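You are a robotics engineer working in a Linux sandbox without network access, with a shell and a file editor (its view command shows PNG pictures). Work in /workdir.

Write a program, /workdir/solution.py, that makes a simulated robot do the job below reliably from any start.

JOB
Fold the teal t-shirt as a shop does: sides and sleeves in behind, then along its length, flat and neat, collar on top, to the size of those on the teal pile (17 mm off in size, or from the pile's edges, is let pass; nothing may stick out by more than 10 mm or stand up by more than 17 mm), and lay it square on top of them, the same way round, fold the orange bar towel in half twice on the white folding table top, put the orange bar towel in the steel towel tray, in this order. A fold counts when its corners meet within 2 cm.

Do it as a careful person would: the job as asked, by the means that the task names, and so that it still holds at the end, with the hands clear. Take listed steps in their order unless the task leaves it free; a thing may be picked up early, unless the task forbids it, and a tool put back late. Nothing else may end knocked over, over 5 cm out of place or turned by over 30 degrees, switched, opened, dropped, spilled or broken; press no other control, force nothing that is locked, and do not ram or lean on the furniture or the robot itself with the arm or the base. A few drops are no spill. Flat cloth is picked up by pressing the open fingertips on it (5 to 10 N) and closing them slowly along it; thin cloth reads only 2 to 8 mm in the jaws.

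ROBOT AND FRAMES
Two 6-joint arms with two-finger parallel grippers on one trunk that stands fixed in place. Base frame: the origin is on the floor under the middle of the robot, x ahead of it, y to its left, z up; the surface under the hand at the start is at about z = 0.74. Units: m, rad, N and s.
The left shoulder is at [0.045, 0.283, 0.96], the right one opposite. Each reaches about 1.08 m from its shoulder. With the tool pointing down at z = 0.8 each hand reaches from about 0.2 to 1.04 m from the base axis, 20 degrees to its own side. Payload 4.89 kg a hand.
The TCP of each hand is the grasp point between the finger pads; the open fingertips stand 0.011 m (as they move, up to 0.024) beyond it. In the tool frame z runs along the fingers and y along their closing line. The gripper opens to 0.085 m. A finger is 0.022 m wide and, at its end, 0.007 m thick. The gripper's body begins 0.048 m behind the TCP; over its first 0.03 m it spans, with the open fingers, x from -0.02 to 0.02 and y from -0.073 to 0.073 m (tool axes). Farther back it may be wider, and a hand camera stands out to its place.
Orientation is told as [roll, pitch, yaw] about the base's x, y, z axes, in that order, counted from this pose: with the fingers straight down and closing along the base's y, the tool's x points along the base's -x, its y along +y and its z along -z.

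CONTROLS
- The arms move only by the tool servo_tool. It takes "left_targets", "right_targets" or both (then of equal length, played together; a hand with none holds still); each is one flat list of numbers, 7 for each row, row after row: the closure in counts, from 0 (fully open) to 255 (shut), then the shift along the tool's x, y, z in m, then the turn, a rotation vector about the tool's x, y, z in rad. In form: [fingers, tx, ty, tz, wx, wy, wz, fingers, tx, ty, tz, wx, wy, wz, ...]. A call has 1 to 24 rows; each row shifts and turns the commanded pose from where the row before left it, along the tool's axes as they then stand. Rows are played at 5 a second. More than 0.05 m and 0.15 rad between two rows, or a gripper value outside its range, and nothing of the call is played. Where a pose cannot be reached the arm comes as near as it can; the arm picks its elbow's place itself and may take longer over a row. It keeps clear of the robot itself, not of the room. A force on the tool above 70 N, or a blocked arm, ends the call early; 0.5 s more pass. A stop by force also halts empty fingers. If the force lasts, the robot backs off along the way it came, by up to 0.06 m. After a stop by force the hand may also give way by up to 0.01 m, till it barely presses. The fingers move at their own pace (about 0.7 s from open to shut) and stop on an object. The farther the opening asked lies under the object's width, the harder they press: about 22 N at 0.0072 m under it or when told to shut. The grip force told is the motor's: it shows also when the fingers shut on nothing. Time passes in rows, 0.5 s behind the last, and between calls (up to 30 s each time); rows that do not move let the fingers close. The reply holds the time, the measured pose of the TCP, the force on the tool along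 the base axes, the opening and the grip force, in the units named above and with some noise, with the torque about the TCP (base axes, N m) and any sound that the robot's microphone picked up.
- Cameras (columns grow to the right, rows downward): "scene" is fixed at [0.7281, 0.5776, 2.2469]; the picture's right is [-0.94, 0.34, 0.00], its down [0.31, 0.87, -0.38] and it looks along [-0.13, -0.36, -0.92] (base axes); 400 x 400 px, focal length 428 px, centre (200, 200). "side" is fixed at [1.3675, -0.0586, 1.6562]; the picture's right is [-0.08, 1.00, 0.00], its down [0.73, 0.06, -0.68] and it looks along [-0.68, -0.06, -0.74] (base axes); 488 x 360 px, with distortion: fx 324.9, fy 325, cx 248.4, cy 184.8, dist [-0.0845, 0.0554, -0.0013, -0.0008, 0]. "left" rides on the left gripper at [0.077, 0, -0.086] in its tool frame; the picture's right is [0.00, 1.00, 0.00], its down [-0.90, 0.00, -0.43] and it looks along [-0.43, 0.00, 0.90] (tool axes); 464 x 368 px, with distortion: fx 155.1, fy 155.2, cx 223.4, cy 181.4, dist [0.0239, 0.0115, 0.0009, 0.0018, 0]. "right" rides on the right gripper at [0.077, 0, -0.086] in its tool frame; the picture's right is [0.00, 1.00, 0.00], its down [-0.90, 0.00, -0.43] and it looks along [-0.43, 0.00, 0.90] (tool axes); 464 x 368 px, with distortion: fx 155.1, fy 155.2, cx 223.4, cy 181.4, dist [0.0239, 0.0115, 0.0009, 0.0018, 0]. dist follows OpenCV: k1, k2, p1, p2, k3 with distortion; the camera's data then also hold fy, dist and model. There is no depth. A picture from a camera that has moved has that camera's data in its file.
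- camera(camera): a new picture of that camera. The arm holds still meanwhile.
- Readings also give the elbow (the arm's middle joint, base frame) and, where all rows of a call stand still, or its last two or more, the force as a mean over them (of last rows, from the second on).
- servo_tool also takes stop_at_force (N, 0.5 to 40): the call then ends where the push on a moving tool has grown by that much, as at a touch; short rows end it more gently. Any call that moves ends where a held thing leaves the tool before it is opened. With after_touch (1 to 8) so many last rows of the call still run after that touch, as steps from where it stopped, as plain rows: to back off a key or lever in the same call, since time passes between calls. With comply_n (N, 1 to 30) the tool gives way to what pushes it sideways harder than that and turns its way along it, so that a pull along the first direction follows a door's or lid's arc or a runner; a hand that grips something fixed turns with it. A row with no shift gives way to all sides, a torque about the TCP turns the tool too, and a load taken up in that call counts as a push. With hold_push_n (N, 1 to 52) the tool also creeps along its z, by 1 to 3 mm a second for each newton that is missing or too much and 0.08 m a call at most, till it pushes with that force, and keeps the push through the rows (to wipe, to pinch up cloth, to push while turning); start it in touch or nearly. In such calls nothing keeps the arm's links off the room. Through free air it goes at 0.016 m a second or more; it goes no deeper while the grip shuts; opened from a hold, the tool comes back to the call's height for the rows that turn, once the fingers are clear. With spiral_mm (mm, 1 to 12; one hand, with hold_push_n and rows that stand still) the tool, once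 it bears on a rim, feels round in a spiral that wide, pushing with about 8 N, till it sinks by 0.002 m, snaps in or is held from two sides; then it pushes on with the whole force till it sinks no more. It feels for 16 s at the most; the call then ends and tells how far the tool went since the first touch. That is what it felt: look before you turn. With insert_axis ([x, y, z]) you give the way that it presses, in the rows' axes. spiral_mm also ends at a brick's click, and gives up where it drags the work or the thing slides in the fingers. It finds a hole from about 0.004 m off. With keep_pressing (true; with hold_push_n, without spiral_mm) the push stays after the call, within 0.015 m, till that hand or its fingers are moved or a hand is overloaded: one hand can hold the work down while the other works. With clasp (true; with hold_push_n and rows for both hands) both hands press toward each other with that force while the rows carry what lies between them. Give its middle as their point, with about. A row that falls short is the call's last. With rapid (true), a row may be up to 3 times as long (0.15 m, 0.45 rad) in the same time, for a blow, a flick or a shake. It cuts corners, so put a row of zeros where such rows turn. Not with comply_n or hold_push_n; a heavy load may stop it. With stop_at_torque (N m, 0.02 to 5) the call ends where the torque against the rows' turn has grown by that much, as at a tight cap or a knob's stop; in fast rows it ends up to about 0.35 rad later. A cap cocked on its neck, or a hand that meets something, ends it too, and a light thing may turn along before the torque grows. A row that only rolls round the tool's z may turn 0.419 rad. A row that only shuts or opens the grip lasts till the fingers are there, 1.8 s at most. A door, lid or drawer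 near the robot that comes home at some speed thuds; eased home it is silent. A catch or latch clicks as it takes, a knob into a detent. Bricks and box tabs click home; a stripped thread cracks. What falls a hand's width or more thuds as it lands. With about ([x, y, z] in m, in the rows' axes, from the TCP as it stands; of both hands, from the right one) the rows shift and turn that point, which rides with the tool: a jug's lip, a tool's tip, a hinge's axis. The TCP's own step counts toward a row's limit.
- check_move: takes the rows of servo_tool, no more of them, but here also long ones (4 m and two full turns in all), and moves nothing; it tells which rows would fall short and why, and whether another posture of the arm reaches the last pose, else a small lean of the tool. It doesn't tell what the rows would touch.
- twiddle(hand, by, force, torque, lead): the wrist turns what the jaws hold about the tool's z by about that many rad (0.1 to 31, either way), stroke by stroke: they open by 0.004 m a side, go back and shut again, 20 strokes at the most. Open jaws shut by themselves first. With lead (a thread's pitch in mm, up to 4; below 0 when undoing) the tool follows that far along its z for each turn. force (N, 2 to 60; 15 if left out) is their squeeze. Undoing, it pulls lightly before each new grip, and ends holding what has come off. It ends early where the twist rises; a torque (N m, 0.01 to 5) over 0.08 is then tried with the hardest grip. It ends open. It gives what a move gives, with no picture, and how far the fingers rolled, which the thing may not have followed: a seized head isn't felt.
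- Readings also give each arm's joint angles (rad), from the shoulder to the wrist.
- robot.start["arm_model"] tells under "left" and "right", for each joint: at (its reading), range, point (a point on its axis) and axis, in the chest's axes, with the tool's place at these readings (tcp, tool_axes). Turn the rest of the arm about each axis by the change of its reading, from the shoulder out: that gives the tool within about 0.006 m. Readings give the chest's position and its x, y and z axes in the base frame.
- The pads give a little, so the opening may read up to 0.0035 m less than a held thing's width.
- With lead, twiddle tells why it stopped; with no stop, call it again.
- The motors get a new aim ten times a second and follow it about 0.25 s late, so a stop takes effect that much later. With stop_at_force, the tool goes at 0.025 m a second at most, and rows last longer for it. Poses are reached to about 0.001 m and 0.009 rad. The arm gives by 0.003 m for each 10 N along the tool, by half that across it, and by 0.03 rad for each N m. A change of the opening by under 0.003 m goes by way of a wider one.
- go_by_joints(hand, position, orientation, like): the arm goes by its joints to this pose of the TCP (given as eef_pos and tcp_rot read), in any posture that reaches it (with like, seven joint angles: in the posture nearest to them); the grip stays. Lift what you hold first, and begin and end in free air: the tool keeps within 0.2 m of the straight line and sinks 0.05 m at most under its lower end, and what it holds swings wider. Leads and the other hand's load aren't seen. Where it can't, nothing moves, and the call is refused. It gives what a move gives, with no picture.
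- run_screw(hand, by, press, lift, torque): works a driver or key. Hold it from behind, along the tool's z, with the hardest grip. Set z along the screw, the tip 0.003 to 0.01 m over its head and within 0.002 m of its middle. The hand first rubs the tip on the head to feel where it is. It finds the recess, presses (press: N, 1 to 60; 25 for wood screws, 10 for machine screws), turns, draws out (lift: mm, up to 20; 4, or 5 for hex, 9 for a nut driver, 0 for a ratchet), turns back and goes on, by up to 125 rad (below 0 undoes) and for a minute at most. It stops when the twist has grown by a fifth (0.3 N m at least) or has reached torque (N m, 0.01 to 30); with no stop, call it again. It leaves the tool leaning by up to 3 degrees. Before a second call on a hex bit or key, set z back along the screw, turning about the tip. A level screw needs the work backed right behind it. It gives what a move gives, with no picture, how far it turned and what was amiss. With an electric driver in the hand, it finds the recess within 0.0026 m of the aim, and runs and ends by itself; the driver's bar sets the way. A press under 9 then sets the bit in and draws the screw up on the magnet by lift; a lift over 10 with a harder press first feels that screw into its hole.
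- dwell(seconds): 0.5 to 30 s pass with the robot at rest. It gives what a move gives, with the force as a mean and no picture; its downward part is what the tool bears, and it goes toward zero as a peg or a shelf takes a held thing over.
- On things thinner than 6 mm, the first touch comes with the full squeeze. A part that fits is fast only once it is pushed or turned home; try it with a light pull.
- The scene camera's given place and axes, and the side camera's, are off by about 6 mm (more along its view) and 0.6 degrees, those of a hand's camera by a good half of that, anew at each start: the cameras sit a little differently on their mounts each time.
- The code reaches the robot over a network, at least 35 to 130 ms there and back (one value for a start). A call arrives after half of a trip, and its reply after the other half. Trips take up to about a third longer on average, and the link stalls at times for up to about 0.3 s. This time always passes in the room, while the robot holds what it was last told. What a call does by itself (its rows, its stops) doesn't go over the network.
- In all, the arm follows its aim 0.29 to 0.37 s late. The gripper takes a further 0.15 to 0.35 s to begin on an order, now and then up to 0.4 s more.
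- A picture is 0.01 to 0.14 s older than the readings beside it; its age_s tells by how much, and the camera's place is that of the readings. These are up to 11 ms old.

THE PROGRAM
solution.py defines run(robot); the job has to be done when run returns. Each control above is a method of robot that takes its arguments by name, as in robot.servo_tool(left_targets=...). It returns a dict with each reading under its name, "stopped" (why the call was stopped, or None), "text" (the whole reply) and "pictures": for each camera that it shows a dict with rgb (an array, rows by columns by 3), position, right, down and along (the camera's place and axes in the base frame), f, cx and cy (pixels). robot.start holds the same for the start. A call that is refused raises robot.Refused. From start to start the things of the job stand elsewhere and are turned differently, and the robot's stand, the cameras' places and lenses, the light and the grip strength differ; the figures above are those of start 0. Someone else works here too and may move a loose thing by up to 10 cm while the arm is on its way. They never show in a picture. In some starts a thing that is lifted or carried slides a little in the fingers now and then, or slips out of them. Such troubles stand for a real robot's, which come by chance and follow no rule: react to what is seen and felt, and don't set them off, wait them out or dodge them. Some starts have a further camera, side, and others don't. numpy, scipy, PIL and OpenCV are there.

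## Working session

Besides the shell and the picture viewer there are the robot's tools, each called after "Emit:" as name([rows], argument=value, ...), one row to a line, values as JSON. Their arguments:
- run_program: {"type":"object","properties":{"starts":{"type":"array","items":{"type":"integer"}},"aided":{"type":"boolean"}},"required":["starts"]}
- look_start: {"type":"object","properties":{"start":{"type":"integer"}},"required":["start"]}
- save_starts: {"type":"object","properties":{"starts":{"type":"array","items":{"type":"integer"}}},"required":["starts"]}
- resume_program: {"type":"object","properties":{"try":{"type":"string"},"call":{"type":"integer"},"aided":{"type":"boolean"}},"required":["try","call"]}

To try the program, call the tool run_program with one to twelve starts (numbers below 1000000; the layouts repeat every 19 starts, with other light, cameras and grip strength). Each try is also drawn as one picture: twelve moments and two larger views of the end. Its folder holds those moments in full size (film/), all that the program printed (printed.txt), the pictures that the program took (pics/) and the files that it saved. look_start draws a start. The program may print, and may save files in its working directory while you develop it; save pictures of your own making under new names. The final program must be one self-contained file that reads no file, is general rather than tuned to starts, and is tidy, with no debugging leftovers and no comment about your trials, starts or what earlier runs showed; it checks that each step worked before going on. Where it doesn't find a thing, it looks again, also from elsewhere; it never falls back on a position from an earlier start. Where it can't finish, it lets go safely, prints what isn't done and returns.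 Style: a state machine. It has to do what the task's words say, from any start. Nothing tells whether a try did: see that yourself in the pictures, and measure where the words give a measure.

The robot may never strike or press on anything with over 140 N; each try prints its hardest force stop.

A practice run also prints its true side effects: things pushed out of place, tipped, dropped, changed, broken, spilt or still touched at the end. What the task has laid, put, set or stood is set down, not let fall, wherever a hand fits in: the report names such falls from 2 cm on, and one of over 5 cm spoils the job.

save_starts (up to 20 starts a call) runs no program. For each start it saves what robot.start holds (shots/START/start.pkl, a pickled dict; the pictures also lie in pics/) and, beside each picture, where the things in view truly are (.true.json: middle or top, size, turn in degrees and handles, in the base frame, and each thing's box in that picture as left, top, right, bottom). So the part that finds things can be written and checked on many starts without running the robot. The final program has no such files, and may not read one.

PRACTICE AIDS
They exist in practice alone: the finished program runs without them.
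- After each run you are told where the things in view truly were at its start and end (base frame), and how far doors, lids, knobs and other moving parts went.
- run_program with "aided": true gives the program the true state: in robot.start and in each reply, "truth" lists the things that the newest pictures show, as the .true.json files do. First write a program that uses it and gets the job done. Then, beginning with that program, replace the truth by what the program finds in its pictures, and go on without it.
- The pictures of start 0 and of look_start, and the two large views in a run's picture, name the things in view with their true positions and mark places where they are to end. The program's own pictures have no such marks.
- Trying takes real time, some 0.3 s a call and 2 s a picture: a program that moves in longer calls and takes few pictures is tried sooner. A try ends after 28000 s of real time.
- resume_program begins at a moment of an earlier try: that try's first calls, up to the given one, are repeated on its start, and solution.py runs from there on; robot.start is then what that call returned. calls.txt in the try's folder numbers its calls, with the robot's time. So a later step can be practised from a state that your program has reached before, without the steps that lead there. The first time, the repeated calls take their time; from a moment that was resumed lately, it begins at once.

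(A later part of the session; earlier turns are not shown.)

View /workdir/dev/o.png

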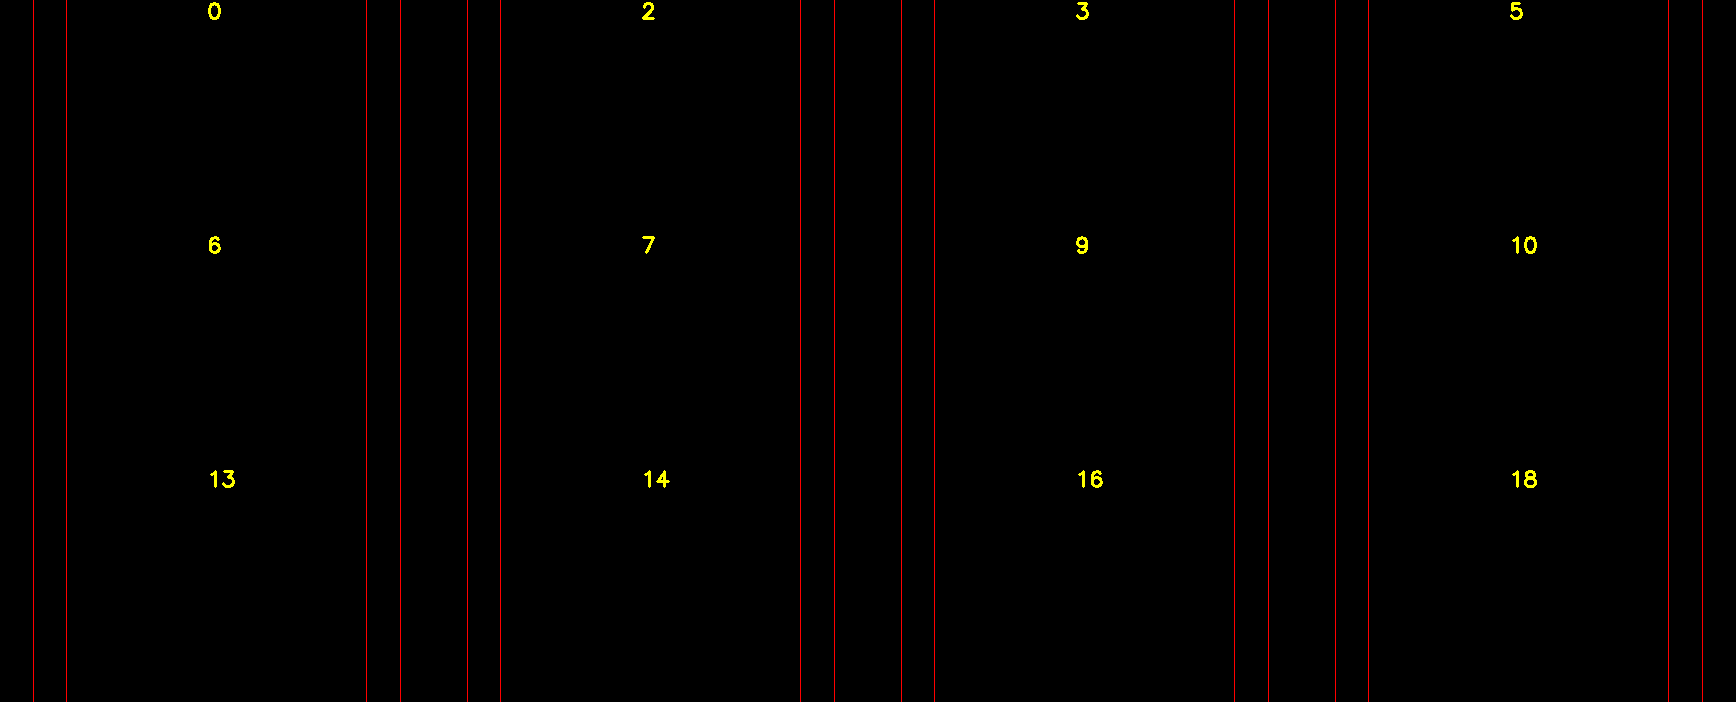

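```bash
cd /workdir; ls; ls dev; wc -l dev/*.py; cat dev/motion.py
```

```text
dev
log.txt
pics
runs
shots
solution.py
start0
all_sc.png
all_sd.png
at.py
build.py
cs.py
dry.py
dryall.sh
e1.py
e2.py
e3.py
e4.py
e5.py
e6.py
e7.py
job.py
kin.py
lay.py
lg.sh
lib0.py
lib1.py
log.py
m.png
m2.png
mock.py
mont.py
motion.py
o.png
o0.png
o1.png
p1.py
p2.py
p3.py
st.sh
t1.py
t2.py
t3.py
t4.py
t5.py
t6.py
tag.py
tmpl.py
util.py
v1.py
v2.py
v3.py
v4.py
v5.py
v6.py
v7.py
vision.py
vision_old.py
vw.py
x1.py
x2.py
     5 dev/at.py
     7 dev/build.py
    12 dev/cs.py
    42 dev/dry.py
    27 dev/e1.py
   102 dev/e2.py
   225 dev/e3.py
   239 dev/e4.py
   228 dev/e5.py
   238 dev/e6.py
   139 dev/e7.py
   387 dev/job.py
    44 dev/kin.py
    11 dev/lay.py
    93 dev/lib0.py
   137 dev/lib1.py
    59 dev/log.py
    35 dev/mock.py
    13 dev/mont.py
   270 dev/motion.py
    21 dev/p1.py
    19 dev/p2.py
    25 dev/p3.py
    17 dev/t1.py
    39 dev/t2.py
    16 dev/t3.py
    21 dev/t4.py
    12 dev/t5.py
    16 dev/t6.py
    15 dev/tag.py
    42 dev/tmpl.py
    30 dev/util.py
     6 dev/v1.py
    17 dev/v2.py
    18 dev/v3.py
    13 dev/v4.py
    10 dev/v5.py
    15 dev/v6.py
    18 dev/v7.py
   181 dev/vision.py
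   109 dev/vision_old.py
    38 dev/vw.py
    65 dev/x1.py
    92 dev/x2.py
  3168 total
from collections import Counter
from enum import Enum, auto

import cv2
import numpy as np
from scipy.optimize import least_squares
from scipy.spatial import cKDTree
from scipy.spatial.transform import Rotation

HANDS = ("left", "right")
SIDE = {"left": 1.0, "right": -1.0}
UP = np.array([0.0, 0.0, 1.0])
TOOL_DOWN = np.diag([-1.0, 1.0, -1.0])
TABLE = 0.74
HOVER = 0.87
TIP = 0.024
OPEN = 0.085
RADII = np.array([0.055, 0.06, 0.04, 0.042, 0.042, 0.042, 0.03, 0.028, 0.012])
CLEARANCE = np.where(np.minimum.outer(np.arange(9), np.arange(9)) >= 4, 0.036, 0.05)
YAW, LEAN, WIDTH, FIRM = 3, slice(4, 6), 6, 7


def unit(v):
    return v / np.maximum(np.linalg.norm(v, axis=-1, keepdims=True), 1e-9)


def heading(v):
    return float(np.arctan2(v[1], v[0]))


def direction(angle):
    return np.array([np.cos(angle), np.sin(angle)])


def leftward(v):
    return np.array([-v[1], v[0]])


def wrap(angle, period=2 * np.pi):
    return (angle + period / 2) % period - period / 2


def other(hand):
    return HANDS[hand == "left"]


def hand_for(xy):
    return HANDS[int(xy[1] < 0)]


def closing_yaw(line, near=0.0):
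    """The yaw nearest to near at which the fingers close along line."""
    return near + wrap(heading(line) - np.pi / 2 - near, np.pi)


def pose(xy, z, yaw, width, lean=(0.0, 0.0), firm=0.0):
    """Fingertips, yaw, the wrist's lean (rad, toward x and y), opening, and how firmly to keep that lean."""
    return np.array([xy[0], xy[1], z, yaw, lean[0], lean[1], width, firm], float)


def tilting(lean):
    return Rotation.from_rotvec(np.cross(UP, np.insert(lean, 2, 0.0, axis=-1)))


def tool_axes(poses):
    return (tilting(poses[..., LEAN]) * Rotation.from_rotvec(poses[..., YAW, None] * UP)).as_matrix() @ TOOL_DOWN


def posture(hand, tip, axes):
    """Capsules round an arm's links, its spare reach, and how near its wrist is to locking."""
    base = np.array([0.06, 0.42 * SIDE[hand], 0.96])
    upper, fore = 0.425, 0.392
    tx, ty, tz = axes[..., 0], axes[..., 1], axes[..., 2]
    wrist = tip - 0.266 * tz
    d = wrist - base
    swing = np.arctan2(d[:, 1], d[:, 0]) + SIDE[hand] * np.arcsin(np.minimum(0.134 / np.hypot(d[:, 0], d[:, 1]), 1))
    ahead = np.stack([np.cos(swing), np.sin(swing), 0 * swing], -1)
    inward = SIDE[hand] * np.cross(ahead, UP)
    link = unit(SIDE[hand] * np.cross(inward, tz))
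    end = wrist - 0.1 * link
    out, high = ((end - base) * ahead).sum(-1), end[:, 2] - base[2]
    span = np.hypot(out, high)
    rise = np.arctan2(high, out) + np.arccos(np.clip((span ** 2 + upper ** 2 - fore ** 2) / (2 * span * upper), -1, 1))
    elbow = base + upper * (np.cos(rise)[:, None] * ahead + np.sin(rise)[:, None] * UP)
    knuckle = tip - 0.1 * tz
    links = [(base + 0.138 * inward, elbow + 0.138 * inward), (elbow + 0.02 * inward, elbow + 0.15 * inward),
             (elbow + 0.007 * inward, end - 0.127 * inward), (end - 0.147 * inward, end), (end - 0.02 * link, wrist),
             (wrist - 0.025 * tz, tip - 0.11 * tz), (knuckle - 0.04 * ty, knuckle + 0.04 * ty),
             (tip - 0.12 * tz, tip - 0.115 * tz + 0.077 * tx), (knuckle, tip - 0.012 * tz)]
    spare = np.minimum(upper + fore - span, span - 0.22)
    return np.stack([np.stack(ends, 1) for ends in links], 1), spare, np.abs((inward * tz).sum(-1))


def gaps(one, two):
    """Distances between all capsules of two arms, row by row."""
    p, u = one[:, :, None, 0], one[:, :, None, 1] - one[:, :, None, 0]
    q, v = two[:, None, :, 0], two[:, None, :, 1] - two[:, None, :, 0]
    w = p - q
    a, b, c, d, e = (u * u).sum(-1), (u * v).sum(-1), (v * v).sum(-1), (u * w).sum(-1), (v * w).sum(-1)
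    s = np.clip((b * e - c * d) / np.maximum(a * c - b * b, 1e-12), 0, 1)
    t = np.clip((b * s + e) / c, 0, 1)
    s = np.clip((b * t - d) / a, 0, 1)
    return np.linalg.norm(w + s[..., None] * u - t[..., None] * v, axis=-1) - RADII[:, None] - RADII


def shortfalls(paths, most_lean):
    """Row by row, by how many metres the arms miss their reach, their clearances and the allowed lean."""
    misses, capsules = [], []
    for hand in HANDS:
        path = paths[hand]
        arm, spare, locking = posture(hand, path[:, :3], tool_axes(path))
        lowest = (arm[:, 5:8, :, 2].min(-1) - RADII[5:8]).min(-1)
        misses += [0.014 - spare, 0.1 * (locking - 0.92), path[:, 2] + 0.005 - lowest,
                   0.2 * (np.linalg.norm(path[:, LEAN], axis=1) - most_lean)]
        capsules.append(arm)
    misses.append(np.linalg.norm(np.maximum(CLEARANCE - gaps(*capsules), 0), axis=(1, 2)))
    return np.maximum(np.stack(misses, 1), 0)


def interpolate(start, goals, step):
    """Both hands' poses row by row through their goals; a hand with fewer goals waits."""
    paths = {hand: [start[hand]] for hand in HANDS}
    for k in range(max(map(len, goals.values()))):
        legs = {}
        for hand in HANDS:
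            here = paths[hand][-1]
            legs[hand] = (here, goals[hand][k] if k < len(goals.get(hand, ())) else here)
        rows = max(max(np.linalg.norm(b[:3] - a[:3]) / step, np.linalg.norm(b[3:6] - a[3:6]) / 0.14, 1)
                   for a, b in legs.values())
        for hand, (a, b) in legs.items():
            paths[hand] += list(np.linspace(a, b, int(np.ceil(rows - 1e-6)) + 1)[1:])
    return {hand: np.array(path) for hand, path in paths.items()}


class Plan:
    """A move through goals in which the wrists lean just enough to reach and to keep clear of each other."""

    def __init__(self, start, goals, step=0.045, most_lean=0.9):
        self.hands, self.most_lean = list(goals), most_lean
        self.paths = self.wished = interpolate(start, goals, step)
        self.cost = 0.0
        if self.shortfall() > 0:
            rows = len(self.wished["left"]) - 1
            self.shape = (rows, len(self.hands), 2)
            fit = least_squares(self.strain, np.zeros(np.prod(self.shape)), self.slopes, max_nfev=40, ftol=1e-3)
            self.paths, self.cost = self.leaned(fit.x), fit.cost
        self.feasible = self.shortfall() < 0.004

    def shortfall(self):
        return shortfalls(self.paths, self.most_lean)[1:].max()

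    def leaned(self, x):
        paths = {hand: path.copy() for hand, path in self.wished.items()}
        for i, hand in enumerate(self.hands):
            paths[hand][1:, LEAN] += x.reshape(self.shape)[:, i]
        return paths

    def row_strain(self, x):
        parts = [400 * shortfalls(self.leaned(x), self.most_lean)[1:]]
        for i, hand in enumerate(self.hands):
            extra, wished = x.reshape(self.shape)[:, i], self.wished[hand][1:]
            along_jaws = (extra * direction(wished[:, YAW] + np.pi / 2).T).sum(1)
            parts += [extra * (1 + 7 * wished[:, FIRM, None] ** 3), (60 * wished[:, FIRM] ** 3 * along_jaws)[:, None]]
        return np.hstack(parts)

    def strain(self, x):
        return np.concatenate([self.row_strain(x).ravel(), 4 * np.diff(x.reshape(self.shape), axis=0, prepend=0).ravel()])

    def slopes(self, x):
        rows, width = self.shape[0], 2 * self.shape[1]
        here = self.row_strain(x)
        slopes = np.zeros((rows, here.shape[1], rows, width))
        for k in range(width):
            nudged = x.copy()
            nudged[k::width] += 1e-5
            slopes[np.arange(rows), :, np.arange(rows), k] = (self.row_strain(nudged) - here) / 1e-5
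        return np.vstack([slopes.reshape(here.size, x.size), 4 * (np.eye(x.size) - np.eye(x.size, k=-width))])

    def end(self):
        return {hand: path[-1] for hand, path in self.paths.items()}


class Trouble(Exception):
    """A step did not go as planned."""


class Arms:
    """Keeps the commanded pose of both hands and turns paths into servo rows."""

    def __init__(self, robot):
        self.robot, self.reply, self.at = robot, robot.start, {}
        for hand in HANDS:
            self.at[hand] = pose((0, 0), 0, 0, 0 if self.reply[hand + "_grip_force"] > 5 else self.width(hand))
            self.at[hand] = self.measured(hand)

    def width(self, hand):
        return self.reply[hand + "_grip_width"]

    def squeeze(self, hand):
        return self.reply[hand + "_grip_force"]

    def push(self, hand):
        return self.reply[hand + "_wrist_force"][2]

    def measured(self, hand):
        axes = Rotation.from_euler("xyz", self.reply[hand + "_tcp_rot"]).as_matrix() @ TOOL_DOWN
        tip = np.array(self.reply[hand + "_eef_pos"]) + TIP * axes[:, 2]
        lean = -unit(axes[:2, 2]) * np.arccos(np.clip(-axes[2, 2], -1, 1))
        yaw = heading(-(tilting(lean).inv().as_matrix() @ axes)[:, 0])
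        return pose(tip, tip[2], yaw, self.at[hand][WIDTH], lean)

    def play(self, paths, **options):
        """Plays paths that begin at the commanded pose; returns whether they were played to the end."""
        fine = interpolate(self.at, {hand: list(path[1:]) for hand, path in paths.items()}, 0.046)
        rows = {}
        for hand in paths:
            axes = tool_axes(fine[hand])
            back = axes[:-1].transpose(0, 2, 1)
            shifts = (back @ np.diff(fine[hand][:, :3] - TIP * axes[..., 2], axis=0)[..., None])[..., 0]
            closure = np.clip(255 * (1 - fine[hand][1:, WIDTH] / OPEN), 0, 255)
            rows[hand] = np.column_stack([closure, shifts, Rotation.from_matrix(back @ axes[1:]).as_rotvec()]).round(6)
        count = len(fine["left"]) - 1
        for first in range(0, count, 24):
            targets = {hand + "_targets": rows[hand][first:first + 24].ravel().tolist() for hand in paths}
            self.reply = self.robot.servo_tool(**targets, **options)
            cut_short = bool(self.reply["stopped"]) or "out of reach" in self.reply["text"]
            for hand in paths:
                self.at[hand] = fine[hand][min(first + 24, count)].copy()
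                if cut_short:
                    self.at[hand] = self.measured(hand)
                elif "hold_push_n" in options:
                    self.at[hand][2] = self.measured(hand)[2] - 0.0003 * max(self.push(hand), 0)
            if cut_short:
                return False
        return True

    def go(self, goals, step=0.045, most_lean=0.9, **options):
        """Moves through the goals; open hands go on when cloth that they merely brushed is told to have left them."""
        for _ in range(3):
            plan = Plan(self.at, goals, step, most_lean)
            if not plan.feasible:
                raise Trouble("a move is out of reach")
            if self.play({hand: plan.paths[hand] for hand in goals}, **options):
                return
            if "left the tool" not in (self.reply["stopped"] or "") or any(self.at[hand][WIDTH] == 0 for hand in goals):
                break
        raise Trouble(self.reply["stopped"] or "a move fell short")

    def changed(self, hand, by=(0, 0, 0), width=None):
        """The hand's commanded pose, shifted or with another opening."""
        new = self.at[hand].copy()
        new[:3] += by
        new[WIDTH] = new[WIDTH] if width is None else width
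        return new

    def raised(self, hand):
        """The hand's commanded pose, lifted clear of all that lies on the table."""
        return self.changed(hand, UP * max(0, HOVER - self.at[hand][2]))

    def picture(self, camera):
        self.reply = {**self.reply, **self.robot.camera(camera=camera)}
        return self.reply["pictures"][camera]

    def dwell(self, seconds=0.5):
        self.reply = self.robot.dwell(seconds=seconds)

    def park(self, hands=HANDS):
        goals = {hand: [self.raised(hand), pose((0.45, 0.5 * SIDE[hand]), 1.02, 0, OPEN)] for hand in hands}
        if any(np.abs(goals[hand][1] - self.at[hand]).max() > 0.01 for hand in hands):
            self.go(goals)
```

```bash
cd /workdir; cat dev/vision.py
```

```text
FLAT_SIDE = [(0, 0.1665), (0.261, 0.1665), (0.247, 0.202), (0.338, 0.259), (0.403, 0.148)]
FOLDED_SIDE = [(0, 0.0925), (0.425, 0.0925)]
NECK = [(0.436, 0.068), (0.448, 0.055), (0.436, 0.03), (0.432, 0)]
PILE_SHAPE = np.array([(-0.103, -0.079), (-0.086, -0.086), (0.069, -0.091), (0.087, -0.087), (0.107, -0.045), (0.096, 0),
                       (0.107, 0.052), (0.088, 0.089), (0.072, 0.092), (-0.087, 0.084), (-0.104, 0.076), (-0.11, 0)])
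PILE_SIZE = np.array([0.229, 0.189])
PILE_TOP = 0.782
TOWEL_SIZE = np.array([0.336, 0.258])
TRAY_RIM = np.array([0.223, 0.183])
RIM_TOP = 0.76
FINGER_ROW = 203


def turning(angle):
    return np.array([direction(angle), leftward(direction(angle))]).T


def box_shape(size, middle=(0, 0)):
    return np.array([(1, -1), (1, 1), (-1, 1), (-1, -1)]) * size / 2 + middle


def shirt_shape(left, right):
    """The shirt's outline from the hem's middle, x toward the collar, given its left and right sides."""
    return np.vstack([np.array(right + NECK[:-1]) * (1, -1), (left + NECK)[::-1]])


def border_shapes(size, width):
    """Four bands along the sides of a box."""
    return [box_shape(size + (width - size) * axis, sign * size / 2 * axis) for axis in np.eye(2) for sign in (1, -1)]


def project(picture, points):
    d = points - np.asarray(picture["position"])
    depth = np.maximum(d @ np.asarray(picture["along"]), 1e-3)
    x, y = d @ np.asarray(picture["right"]) / depth, d @ np.asarray(picture["down"]) / depth
    k1, k2, p1, p2, k3 = picture["dist"] if picture.get("dist") is not None else np.zeros(5)
    r2 = np.minimum(x * x + y * y, 9.0)
    gain = 1 + r2 * (k1 + r2 * (k2 + r2 * k3))
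    x, y = x * gain + 2 * p1 * x * y + p2 * (r2 + 2 * x * x), y * gain + p1 * (r2 + 2 * y * y) + 2 * p2 * x * y
    return picture["f"] * x + picture["cx"] - 0.5, picture.get("fy", picture["f"]) * y + picture["cy"] - 0.5


class Place:
    """A point and a heading on the table."""

    def __init__(self, origin, angle):
        self.origin, self.angle = np.asarray(origin, float), angle
        self.along, self.across = turning(angle).T

    def point(self, along, across):
        return self.origin + along * self.along + across * self.across

    def to_base(self, points):
        return self.origin + points @ turning(self.angle).T

    def to_local(self, points):
        return (points - self.origin) @ turning(self.angle)


class Blob:
    """The outline of a patch of colour, in the base frame."""

    def __init__(self, points, whole):
        moments = cv2.moments(points.astype(np.float32))
        self.points, self.whole, self.area = points, whole, moments["m00"]
        self.centre = np.array([moments["m10"], moments["m01"]]) / moments["m00"]


class TopView:
    """Hand pictures redrawn on a level plane, each point from the nearest camera, balanced so that the table is white."""

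    def __init__(self, pictures, centre, half, z, pixel=0.001):
        self.corner, self.pixel = np.asarray(centre) - half, pixel
        xs, ys = (np.arange(0, 2 * h, pixel) for h in np.broadcast_to(half, 2))
        grid = np.stack(np.broadcast_arrays(xs[None] + self.corner[0], ys[:, None] + self.corner[1], z), -1)
        self.rgb, nearest = np.zeros(grid.shape, np.float32), np.full(grid.shape[:2], np.inf)
        for picture in pictures:
            u, v = (np.clip(c, -9, 9999).astype(np.float32) for c in project(picture, grid))
            seen = (u > 1) & (u < picture["rgb"].shape[1] - 2) & (v > 1) & (v < FINGER_ROW)
            rgb = cv2.remap(np.ascontiguousarray(picture["rgb"]), u, v, cv2.INTER_CUBIC).astype(np.float32)
            sample = rgb[seen][::7] if seen.any() else np.ones((1, 3))
            darkest = sample.min(1)
            white = np.median(sample[darkest >= np.percentile(darkest, 75)], axis=0)
            distance = np.where(seen, np.linalg.norm(grid - picture["position"], axis=-1), np.inf)
            self.rgb[distance < nearest] = rgb[distance < nearest] / np.maximum(white, 1)
            nearest = np.minimum(nearest, distance)
        self.seen = np.isfinite(nearest)

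    def area_of(self, polygon):
        corners = np.round((polygon - self.corner) / self.pixel).astype(np.int32)
        return cv2.fillPoly(np.zeros(self.seen.shape, np.uint8), [corners], 1) > 0

    def mask(self, colour):
        red, green, blue = np.moveaxis(self.rgb, -1, 0)
        more, less = (green, red) if colour == "teal" else (red, blue)
        tint = cv2.GaussianBlur((more - less) / (more + less + 0.08), (0, 0), 0.001 / self.pixel)
        strong = tint[tint > 0.17]
        if strong.size * self.pixel ** 2 < 0.002:
            return np.zeros(tint.shape, np.uint8)
        mask = tint > (0.32 if colour == "teal" else 0.4) * np.median(strong)
        return cv2.morphologyEx(mask.astype(np.uint8), cv2.MORPH_OPEN, np.ones((3, 3), np.uint8))

    def blobs(self, colour, apart=None, within=None):
        """The patches of a colour that lie outside one polygon and inside another."""
        mask = self.mask(colour)
        if apart is not None:
            mask[self.area_of(apart)] = 0
        if within is not None:
            mask[~self.area_of(within)] = 0
        contours = cv2.findContours(mask, cv2.RETR_EXTERNAL, cv2.CHAIN_APPROX_NONE)[0]
        inside = cv2.erode(np.pad(self.seen[1:-1, 1:-1], 1).astype(np.uint8), np.ones((5, 5), np.uint8))
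        return [Blob(self.corner + self.pixel * c[:, 0], inside[c[:, 0, 1], c[:, 0, 0]].all())
                for c in contours if cv2.contourArea(c) * self.pixel ** 2 > 0.006]

    def search(self, layers, angles):
        """Where polygons, moved and turned together, cover the most of their fields; and how well, from 0 to 1."""
        reach = int(max(np.linalg.norm(polygon, axis=1).max() for _, polygon in layers) / self.pixel) + 2
        best, place = 0.0, None
        for angle in angles:
            score = 0
            for field, polygon in layers:
                corners = np.round(16 * (polygon @ turning(angle).T / self.pixel + reach)).astype(np.int32)
                stencil = cv2.fillPoly(np.zeros((2 * reach + 1,) * 2, np.float32), [corners], 1, shift=4)
                cover = cv2.filter2D(field.astype(np.float32), -1, stencil / stencil.sum(), borderType=cv2.BORDER_CONSTANT)
                score = score + np.log(np.maximum(cover, 0.02)) / len(layers)
            _, peak, _, at = cv2.minMaxLoc(score)
            if np.exp(peak) > best:
                best, place = np.exp(peak), Place(self.corner + self.pixel * np.array(at), angle)
        return place, best

    def find_pile(self, angles):
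        """A teal box of the pile's size with a clear border; its heading is known but for a half turn."""
        teal = self.mask("teal")
        layers = [(teal, band) for band in border_shapes(PILE_SIZE - 0.045, 0.016)]
        layers += [(1 - teal, band) for band in border_shapes(PILE_SIZE + 0.008, 0.016)]
        place, score = self.search(layers, angles)
        return place if score > 0.7 else None

    def find_tray(self, angles):
        """The dark line of the tray's rim."""
        cloth = cv2.dilate(self.mask("teal") | self.mask("orange"), np.ones((3, 3), np.uint8))
        grey = np.where(self.seen, self.rgb.mean(-1), 0).astype(np.float32)
        dark = cv2.morphologyEx(grey, cv2.MORPH_BLACKHAT, np.ones((int(0.026 / self.pixel) | 1,) * 2, np.uint8))
        dark = np.minimum(dark / 0.35, 1) * (1 - cloth) * self.seen
        place, score = self.search([(dark, band) for band in border_shapes(TRAY_RIM, 0.009)], angles)
        return place if score > 0.12 else None


class Fit(Place):
    """The place and heading at which a shape best matches outline points."""

    def __init__(self, points, shape, angle):
        sides = list(zip(shape, np.roll(shape, -1, 0)))
        runs = [np.linspace(a, b, int(np.linalg.norm(b - a) / 0.001) + 2) for a, b in sides]
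        normals = np.vstack([np.tile(-leftward(unit(b - a)), (len(run), 1)) for (a, b), run in zip(sides, runs)])
        tree = cKDTree(np.vstack(runs))
        super().__init__(points.mean(0) - turning(angle) @ tree.data.mean(0), angle)
        for _ in range(25):
            self.local = self.to_local(points)
            distance, nearest = tree.query(self.local)
            normal = normals[nearest]
            miss = ((self.local - tree.data[nearest]) * normal).sum(1)
            weight = 1 / np.hypot(1, distance / 0.006)
            slopes = np.column_stack([normal, self.local[:, 0] * normal[:, 1] - self.local[:, 1] * normal[:, 0]])
            step = np.linalg.lstsq(slopes * weight[:, None], miss * weight, rcond=None)[0]
            super().__init__(self.to_base(step[:2]), self.angle + step[2])
        self.points, self.error, self.worst = points, distance.mean(), np.percentile(distance, 99)

    def edge(self, axis, near, span):
        """The line through the outline where its coordinate axis is about near, over a span of the other one."""
        value, run = self.local[:, axis], self.local[:, 1 - axis]
        chosen = (np.abs(value - near) < 0.04) & (run > min(span)) & (run < max(span))
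        if chosen.sum() < 10:
            raise Trouble("an edge is not where it should be")
        return np.poly1d(np.polyfit(run[chosen], value[chosen], 1))


def best_fit(points, shape, angles):
    return min((Fit(points, shape, angle) for angle in angles), key=lambda fit: fit.error)
```

```bash
cd /workdir; cat dev/job.py
```

```text
class Eyes:
    """Looks at the table with the hand cameras."""

    def __init__(self, arms):
        self.arms, self.overviews = arms, 0

    def overview(self):
        """The whole table, each time from other places."""
        x = (0.65, 0.57, 0.72)[self.overviews % 3]
        self.overviews += 1
        pictures = []
        for y in (0.45, 0.15):
            self.arms.go({hand: [pose((x, y * SIDE[hand]), 1.18, -SIDE[hand] * np.pi / 2, OPEN)] for hand in HANDS})
            pictures += [self.arms.picture(hand) for hand in HANDS]
        self.arms.park()
        return TopView(pictures, (0.65, 0), np.array([0.47, 0.82]), 0.755, 0.004)

    def views(self, centre, z, height, half=0.34, pixel=0.001):
        """Two views with the hand turned by half a turn between them, so that the camera's mounting error cancels."""
        hand, views = hand_for(centre), []
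        self.arms.park([other(hand)])
        for yaw in sorted((-np.pi / 2, np.pi / 2), key=lambda yaw: abs(yaw - self.arms.at[hand][YAW])):
            goal = pose(centre + direction(yaw) * (0.077 - 0.13 * height), z + height - 0.11, yaw, OPEN)
            while goal[0] > 0.5 and posture(hand, goal[None, :3], tool_axes(goal[None]))[1] < 0.02:
                goal[0] -= 0.01
            self.arms.go({hand: [self.arms.raised(hand), goal]})
            views.append(TopView([self.arms.picture(hand)], centre, half, z, pixel))
        return views

    def cloth(self, centre, colour, z, height, apart=None):
        """The outline of the cloth near centre, leaving out what lies in the polygon apart."""
        for _ in range(3):
            blobs = [min(view.blobs(colour, apart), key=lambda blob: np.linalg.norm(blob.centre - centre), default=None)
                     for view in self.views(centre, z, height)]
            if not all(blobs):
                break
            centre = np.mean([blob.centre for blob in blobs], axis=0)
            if all(blob.whole for blob in blobs):
                return np.vstack([blob.points[::3] - blob.centre + centre for blob in blobs])
            height = min(height + 0.12, 0.56)
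        raise Trouble(f"the {colour} cloth is not in view")

    def pile(self, near):
        """The pile's top shirt, heading toward its collar."""
        fits = []
        for view in self.views(near.origin, PILE_TOP - 0.01, 0.29, 0.27, 0.002):
            box = view.find_pile(near.angle + np.radians(np.arange(-30, 31, 6)))
            blobs = view.blobs("teal", within=box.to_base(box_shape(PILE_SIZE + 0.025))) if box else []
            if not blobs:
                raise Trouble("the pile is not in view")
            blob = max(blobs, key=lambda blob: blob.area)
            points = blob.centre + (blob.points - blob.centre) * np.sqrt(Blob(PILE_SHAPE, True).area / blob.area)
            fits.append(best_fit(points, PILE_SHAPE, (box.angle, box.angle + np.pi)))
        if abs(wrap(fits[0].angle - fits[1].angle)) > 0.15 or np.linalg.norm(fits[0].origin - fits[1].origin) > 0.025:
            raise Trouble("two views of the pile disagree")
        return Place((fits[0].origin + fits[1].origin) / 2, heading(fits[0].along + fits[1].along))

    def tray(self, near):
        found = [view.find_tray(near.angle + np.radians(np.arange(-30, 31, 3)))
                 for view in self.views(near.origin, RIM_TOP - 0.005, 0.3, 0.27, 0.002)]
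        if not all(found) or np.linalg.norm(found[0].origin - found[1].origin) > 0.025:
            raise Trouble("the tray is not in view")
        return Place((found[0].origin + found[1].origin) / 2, (found[0].angle + found[1].angle) / 2)


class Fingers:
    """What the hands do with cloth."""

    def __init__(self, arms):
        self.arms = arms

    def hover(self, spots, opening, lean=(0, 0)):
        """Brings the open hands over their spots, each a point and a yaw."""
        self.arms.go({hand: [self.arms.raised(hand), pose(xy, HOVER, yaw, opening, lean),
                             pose(xy, TABLE + 0.03, yaw, opening, lean, firm=1)] for hand, (xy, yaw) in spots.items()})

    def lower(self, hands, z):
        self.arms.go({hand: [self.arms.changed(hand, (z - self.arms.at[hand][2]) * UP)] for hand in hands}, step=0.011)

    def gather(self, hands, push, drift=(0, 0)):
        """Closes the fingertips slowly along the cloth; the hand drifts by that share of a finger's way."""
        rows = {}
        for hand in hands:
            opening = self.arms.at[hand][WIDTH]
            widths = [opening] * 2 + list(np.linspace(opening, 0.016, 7)) + [0.016]
            shifts = [np.multiply(drift, opening - width) / 2 + (0.0004 * (row % 2), 0) for row, width in enumerate(widths)]
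            rows[hand] = [self.arms.at[hand]] + [self.arms.changed(hand, np.append(shift, 0), width)
                                                 for shift, width in zip(shifts, widths)]
        self.arms.play(rows, hold_push_n=push)

    def shut(self, hands):
        """Shuts the fingers; those that stop on loose cloth before they squeeze take a second bite."""
        self.arms.play({hand: [self.arms.at[hand], self.arms.changed(hand, width=0)] for hand in hands})
        for _ in range(2):
            hands = [hand for hand in hands if self.arms.squeeze(hand) < 15]
            if hands:
                self.arms.play({hand: [self.arms.at[hand], self.arms.changed(hand, width=self.arms.width(hand) + 0.004),
                                       self.arms.changed(hand, width=0)] for hand in hands})

    def pinch(self, hands, z, least, push=6, drift=(0, 0)):
        """Pinches up cloth that reads at least so thick; a hand that misses tries again with a wider opening."""
        above = {hand: self.arms.at[hand].copy() for hand in hands}
        for _ in range(3):
            self.lower(hands, z)
            self.gather(hands, push, drift)
            self.shut(hands)
            hands = [hand for hand in hands if self.arms.width(hand) < least]
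            if not hands:
                return
            for hand in hands:
                above[hand][WIDTH] += 0.008
            self.arms.play({hand: [self.arms.at[hand], self.arms.changed(hand, 0.004 * UP, 0.015),
                                   self.arms.changed(hand, 0.025 * UP, 0.015), above[hand]] for hand in hands})
        raise Trouble("the fingers get no hold of the cloth")

    def carry(self, goals, step=0.033, most_lean=0.9):
        """Moves with cloth in the hands and makes sure that it is still there."""
        self.arms.go(goals, step, most_lean)
        if any(self.arms.width(hand) < 0.001 for hand in goals):
            raise Trouble("the cloth slipped out")

    def let_go(self, hands, width, drift=(0, 0)):
        self.arms.play({hand: [self.arms.at[hand], self.arms.changed(hand, width=width)] for hand in hands})
        goals = {}
        for hand in hands:
            out = np.append(drift, 0) - 0.035 * tool_axes(self.arms.at[hand])[:, 2]
            goals[hand] = [self.arms.changed(hand, out), self.arms.changed(hand, out + 0.06 * UP)]
        self.arms.go(goals, step=0.025)

    def share_out(self, points, way, paths):
        """Gives each hand the point, and its path of (shift along way, height), that suits the two arms best."""
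        yaw, options = closing_yaw(way), []
        for hands in (HANDS, HANDS[::-1]):
            spots = {hand: (xy, yaw) for hand, xy in zip(hands, points)}
            goals = {hand: [pose(xy + shift * way, TABLE + z, yaw, 0) for shift, z in path]
                     for hand, xy, path in zip(hands, points, paths)}
            down = Plan(self.arms.at, {hand: [pose(xy, HOVER, yaw, 0), pose(xy, TABLE, yaw, 0, firm=1)]
                                       for hand, xy in zip(hands, points)})
            travel = sum(np.linalg.norm(xy - self.arms.at[hand][:2]) for hand, xy in zip(hands, points))
            options.append((down.cost + Plan(down.end(), goals, 0.033).cost + 1e-3 * travel, spots, goals))
        return min(options, key=lambda option: option[0])[1:]

    def pat(self, spots, opening, z, lift):
        """Presses the fingertips down to the height z at each hand's spots in turn."""
        z -= 0.013 * (opening / OPEN) ** 2
        self.arms.go({hand: [self.arms.raised(hand), pose(row[0][0], HOVER, row[0][1], opening)] for hand, row in spots.items()})
        self.arms.go({hand: [pose(xy, z + above, yaw, opening, firm=1) for xy, yaw in row
                             for above in (lift, lift, 0.012, 0.003, 0, 0, lift)] for hand, row in spots.items()})


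class State(Enum):
    FIND_THINGS = auto()
    INSPECT_SHIRT = auto()
    FOLD_FIRST_SIDE = auto()
    FOLD_SECOND_SIDE = auto()
    PRESS_CREASES = auto()
    STACK_SHIRT = auto()
    NEATEN_STACK = auto()
    INSPECT_TOWEL = auto()
    SLIDE_TOWEL = auto()
    FOLD_TOWEL_ONCE = auto()
    FOLD_TOWEL_TWICE = auto()
    PUT_TOWEL_IN_TRAY = auto()
    CHECK_TRAY = auto()
    DONE = auto()


SIDE_GRIPS = (0.04, 0.385)
FIRST_CREASE = (0.092, 0.088)
STRIP_WIDTH = (0.185, 0.176)
SIDE_OPENING = 0.038
WAIST = 0.216
WAIST_GRIPS = (0.05, 0.05)
EARLY = 0.06
PEEL = 0.0
PRE_TURN = 14.5
MOST_LEAN = 0.7
TOWEL_RIDGE = 0.02


class Job:
    """The state machine: each state is the method of its name, and returns the next state."""

    def __init__(self, robot):
        self.arms = Arms(robot)
        self.eyes, self.fingers = Eyes(self.arms), Fingers(self.arms)
        self.pile = self.tray = self.shirt = self.towel = self.near = self.far = None
        self.shirt_at = self.towel_at = None
        self.height, self.folded_side, self.pressed = 0.52, 0, False

    def find_things(self):
        view = self.eyes.overview()
        self.pile, self.tray = view.find_pile(np.radians(np.arange(-90, 90, 9))), view.find_tray(np.radians(np.arange(-90, 90, 4)))
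        if not (self.pile and self.tray):
            raise Trouble("the pile or the tray is not in view")
        shirts, towels = view.blobs("teal", self.round_pile()), view.blobs("orange")
        if not (shirts and towels):
            raise Trouble("the shirt or the towel is not in view")
        self.shirt_at, self.towel_at = (max(blobs, key=lambda blob: blob.area).centre for blobs in (shirts, towels))
        self.near = hand_for(self.pile.origin)
        self.far = other(self.near)
        return State.INSPECT_SHIRT

    def round_pile(self):
        return self.pile.to_base(box_shape(PILE_SIZE + 0.035))

    def inspect_shirt(self):
        """Tells from the outline how far the shirt is folded."""
        points = self.eyes.cloth(self.shirt_at, "teal", TABLE + 0.005, self.height, self.round_pile())
        angles = [self.shirt.angle] if self.shirt else np.arange(4) * np.pi / 2
        stages = [(State.FOLD_FIRST_SIDE, 0, FLAT_SIDE, FLAT_SIDE), (State.FOLD_SECOND_SIDE, 1, FOLDED_SIDE, FLAT_SIDE),
                  (State.FOLD_SECOND_SIDE, -1, FLAT_SIDE, FOLDED_SIDE), (State.PRESS_CREASES, 0, FOLDED_SIDE, FOLDED_SIDE)]
        fits = [best_fit(points, shirt_shape(left, right), angles) for _, _, left, right in stages]
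        best = int(np.argmin([fit.error for fit in fits]))
        self.shirt, self.shirt_at = fits[best], points.mean(0)
        if self.shirt.error > 0.012:
            raise Trouble("the shirt lies in no known shape")
        state, self.folded_side = stages[best][:2]
        return State.STACK_SHIRT if state is State.PRESS_CREASES and self.pressed else state

    def fold_under(self, points, way, paths, opening, least):
        """Lifts the cloth at two points of the crease till the flap hangs, and lays it down over the flap."""
        self.arms.park()
        spots, goals = self.fingers.share_out(points, way, paths)
        self.fingers.hover(spots, opening)
        self.fingers.pinch(HANDS, TABLE + 0.002, least)
        self.fingers.carry(goals)
        self.fingers.let_go(HANDS, 0.02, 0.01 * way)

    def fold_first_side(self):
        side = -np.sign(self.shirt.across @ (self.pile.origin - self.shirt.origin))
        way = side * self.shirt.across
        points = [self.shirt.point(along, side * across) for along, across in zip(SIDE_GRIPS, FIRST_CREASE)]
        path = [(-0.02, 0.08), (-0.09, 0.175), (0.06, 0.035), (0.09, 0.03)]
        self.fold_under(points, way, [path, path], SIDE_OPENING, 0.0024)
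        self.shirt_at, self.height = self.shirt.point(0.22, side * 0.06), 0.42
        return State.INSPECT_SHIRT

    def fold_second_side(self):
        """Swings the second crease up about the first one, which stays where it is."""
        side, ridge = self.folded_side, SIDE_OPENING / 2
        edge = self.shirt.edge(1, side * FOLDED_SIDE[0][1], (0.03, 0.4))
        points = [self.shirt.point(along, edge(along) - side * width) for along, width in zip(SIDE_GRIPS, STRIP_WIDTH)]
        paths = [[(width - ridge) * direction(angle) - (width, 0) for angle in np.radians([22, 45, 68, 90])]
                 + [(-ridge - 0.02, 0.033), (-ridge + 0.002, 0.03)] for width in STRIP_WIDTH]
        self.fold_under(points, -side * self.shirt.across, paths, SIDE_OPENING, 0.0024)
        self.shirt_at, self.height = self.shirt.point(0.22, 0), 0.3
        return State.INSPECT_SHIRT

    def press_creases(self):
        """Pats both long edges flat, so that they do not spring open while the shirt hangs."""
        self.arms.park()
        strip, spots = self.shirt, {}
        for hand in HANDS:
            side = SIDE[hand] * np.sign(strip.across[1])
            edge = strip.edge(1, side * FOLDED_SIDE[0][1], (0.03, 0.4))
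            order = (0.07, 0.115, 0.24, 0.325, 0.37)[::int(SIDE[hand])]
            spots[hand] = [(strip.point(along, edge(along) - side * 0.008), closing_yaw(strip.along, -SIDE[hand] * np.pi / 2))
                           for along in order]
        self.fingers.pat(spots, OPEN, TABLE + 0.002, 0.04)
        self.pressed = True
        return State.INSPECT_SHIRT

    def stack_shirt(self):
        """Lifts the shirt by its waist, so that it hangs in half, and lays it on the pile, collar end first."""
        self.pile = pile = self.eyes.pile(self.pile)
        self.arms.park()
        strip, near, far = self.shirt, self.near, self.far
        side = SIDE[near] * np.sign(strip.across[1])
        across = {near: side * WAIST_GRIPS[0], far: -side * WAIST_GRIPS[1]}
        yaws = {hand: closing_yaw(strip.along, -SIDE[hand] * np.pi / 2) for hand in HANDS}
        turn, grip, low = wrap(pile.angle - strip.angle), 0.032 - PILE_SIZE[0] / 2, PILE_TOP + 0.035
        pull = unit(pile.point(grip, across[near]) - pile.origin)

        def held(short, back):
            twist = PRE_TURN * short * across[near]
            place = Place(pile.point(grip, across[near]) - short * pull, pile.angle + twist)
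            z = low + max(back / 4, 1.025 * back - 0.0155)
            return {hand: pose(place.point(back, across[hand] - across[near]), z, yaws[hand] + turn + twist, 0) for hand in HANDS}

        def reachable(poses):
            return Plan(poses, {hand: [poses[hand]] * 4 for hand in HANDS}, most_lean=MOST_LEAN).shortfall() < 0.002

        options = [(max(0, miss - EARLY), min(miss, EARLY)) for miss in np.arange(0, 0.25, 0.01)]
        short, early = next((option for option in options if reachable(held(*option))), (None, None))
        if short is None:
            raise Trouble("the pile is out of reach")
        spots = {hand: (strip.point(WAIST, across[hand]), yaws[hand]) for hand in HANDS}
        self.fingers.hover(spots, 0.05)
        self.fingers.pinch(HANDS, TABLE + 0.005, 0.0045)
        self.fingers.carry({hand: [pose(xy + PEEL * strip.along, TABLE + 0.22, yaw, 0), pose(xy + PEEL * strip.along, TABLE + 0.29, yaw, 0), held(short, 0.225)[hand]]
                            for hand, (xy, yaw) in spots.items()})
        self.fingers.carry({hand: [held(short, max(early, 0.02))[hand], held(short, early)[hand]] for hand in HANDS},
                           0.025, MOST_LEAN + 0.05)
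        if early or short:
            self.fingers.let_go([far], 0.025)
            self.arms.go({far: [self.arms.changed(far, (-0.1, 0.15 * SIDE[far], 0.03))]})
            self.fingers.carry({near: [held(short, min(early, 0.02))[near], held(short, 0)[near], held(0, 0)[near]]}, 0.015)
        self.fingers.let_go([near] if early or short else HANDS, 0.025, -0.01 * pile.along)
        return State.NEATEN_STACK

    def neaten_stack(self):
        return State.INSPECT_TOWEL

    def inspect_towel(self):
        """Tells from the outline how far the towel is folded."""
        points = self.eyes.cloth(self.towel_at, "orange", TABLE + 0.003, self.height)
        stages = [(State.FOLD_TOWEL_ONCE, (1, 1)), (State.FOLD_TOWEL_TWICE, (1, 0.5)), (State.PUT_TOWEL_IN_TRAY, (0.5, 0.5))]
        fits = [best_fit(points, box_shape(TOWEL_SIZE * share), np.radians([0, 45, 90, -45])) for _, share in stages]
        best = int(np.argmin([fit.error for fit in fits]))
        self.towel, self.towel_at = fits[best], fits[best].origin
        if self.towel.error > 0.012:
            raise Trouble("the towel lies in no known shape")
        if best == 0 and np.linalg.norm(self.towel_at - self.folding_place()) > 0.05:
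            return State.SLIDE_TOWEL
        return stages[best][0]

    def folding_place(self):
        return np.array([0.63, 0.08 * SIDE[self.far]])

    def slide_towel(self):
        """Draws the flat towel over the table to where both hands reach it."""
        hand, shift = hand_for(self.towel_at), self.folding_place() - self.towel_at
        xy, yaw = self.towel_at + 0.105 * unit(shift), closing_yaw(leftward(shift))
        self.fingers.hover({hand: (xy, yaw)}, OPEN)
        self.fingers.lower([hand], TABLE - 0.007)
        self.arms.play({hand: [self.arms.at[hand]] * 6}, hold_push_n=4)
        self.arms.go({hand: [self.arms.changed(hand, np.append(shift, 0))]}, step=0.025, hold_push_n=4)
        self.towel_at = self.folding_place()
        return State.INSPECT_TOWEL

    def fold_towel_once(self):
        way = self.towel.across * np.sign(self.towel.across[1]) * SIDE[self.near]
        path = [(0, 0.08), (-0.06, 0.145), (0.06, 0.04), (0.09, 0.03)]
        self.fold_under([self.towel.point(along, 0) for along in (-0.145, 0.145)], way, [path, path], 0.045, 0.0012)
        self.towel_at, self.height = self.towel.origin + 0.035 * way, 0.28
        return State.INSPECT_TOWEL

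    def fold_towel_twice(self):
        """One hand pinches both layers at the first crease and raises a ridge across the middle, which the other takes."""
        self.arms.park()
        towel, near, far = self.towel, self.near, self.far
        way = -towel.along * np.sign(towel.along[0])
        crease = towel.across * np.sign(towel.across[1]) * SIDE[near]
        spots = {hand: (towel.origin + crease * across, closing_yaw(way, -SIDE[hand] * np.pi / 2))
                 for hand, across in ((near, TOWEL_SIZE[1] / 4 - 0.01), (far, 0.02 - TOWEL_SIZE[1] / 4))}
        self.fingers.hover(spots, 0.05)
        self.fingers.pinch([near], TABLE + 0.003, 0.0012, push=5)
        self.fingers.carry({near: [self.arms.changed(near, TOWEL_RIDGE * UP)]}, 0.011)
        self.fingers.lower([far], TABLE + TOWEL_RIDGE - 0.008)
        self.fingers.shut([far])
        if self.arms.width(far) < 0.001:
            self.arms.play({far: [self.arms.at[far], self.arms.changed(far, 0.01 * UP, 0.04), self.arms.changed(far, 0.01 * UP, 0.04)]})
            self.fingers.pinch([far], TABLE + 0.003, 0.0012, push=4)
        path = [(0, 0.06), (0, 0.1), (-0.07, 0.185), (0.08, 0.04), (0.11, 0.03)]
        self.fingers.carry({hand: [pose(xy + shift * way, TABLE + z, yaw, 0) for shift, z in path] for hand, (xy, yaw) in spots.items()})
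        self.fingers.let_go(HANDS, 0.025, 0.01 * way)
        self.towel_at, self.height = towel.origin + 0.05 * way, 0.25
        return State.INSPECT_TOWEL

    def put_towel_in_tray(self):
        """Takes the towel by its last crease, so that it hangs folded, and lays it in the tray, loose end first."""
        hand, towel = self.near, self.towel
        self.tray = tray = self.eyes.tray(self.tray)
        way = -towel.along * np.sign(towel.along[0])
        yaw = closing_yaw(way, SIDE[hand] * np.pi / 2)
        self.fingers.hover({hand: (towel.origin + way * (TOWEL_SIZE[0] / 4 - 0.014), yaw)}, 0.052, 0.1 * way)
        self.fingers.pinch([hand], TABLE + 0.007, 0.003, push=4, drift=-way)
        xy = self.arms.at[hand][:2]
        self.fingers.carry({hand: [pose(xy - back * way, TABLE + z, yaw, 0) for back, z in ((0, 0.045), (0.02, 0.08), (0.06, 0.19))]}, 0.025)
        turn = wrap(tray.angle - towel.angle, np.pi)
        if abs(yaw + turn) > 2.3:
            turn -= np.pi * np.sign(turn)
        way = turning(turn) @ way
        path = [(-0.14, 0.19), (-0.14, 0.145), (-0.08, 0.135), (0.03, 0.04), (0.055, 0.025)]
        goals = [pose(tray.origin + shift * way, TABLE + z, yaw + turn, 0) for shift, z in path]
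        self.fingers.carry({hand: goals[:1]})
        self.fingers.carry({hand: goals[1:]}, 0.025)
        self.fingers.let_go([hand], 0.035)
        return State.CHECK_TRAY

    def check_tray(self):
        self.eyes.cloth(self.tray.origin, "orange", TABLE + 0.01, 0.25)
        self.arms.park()
        return State.DONE
```

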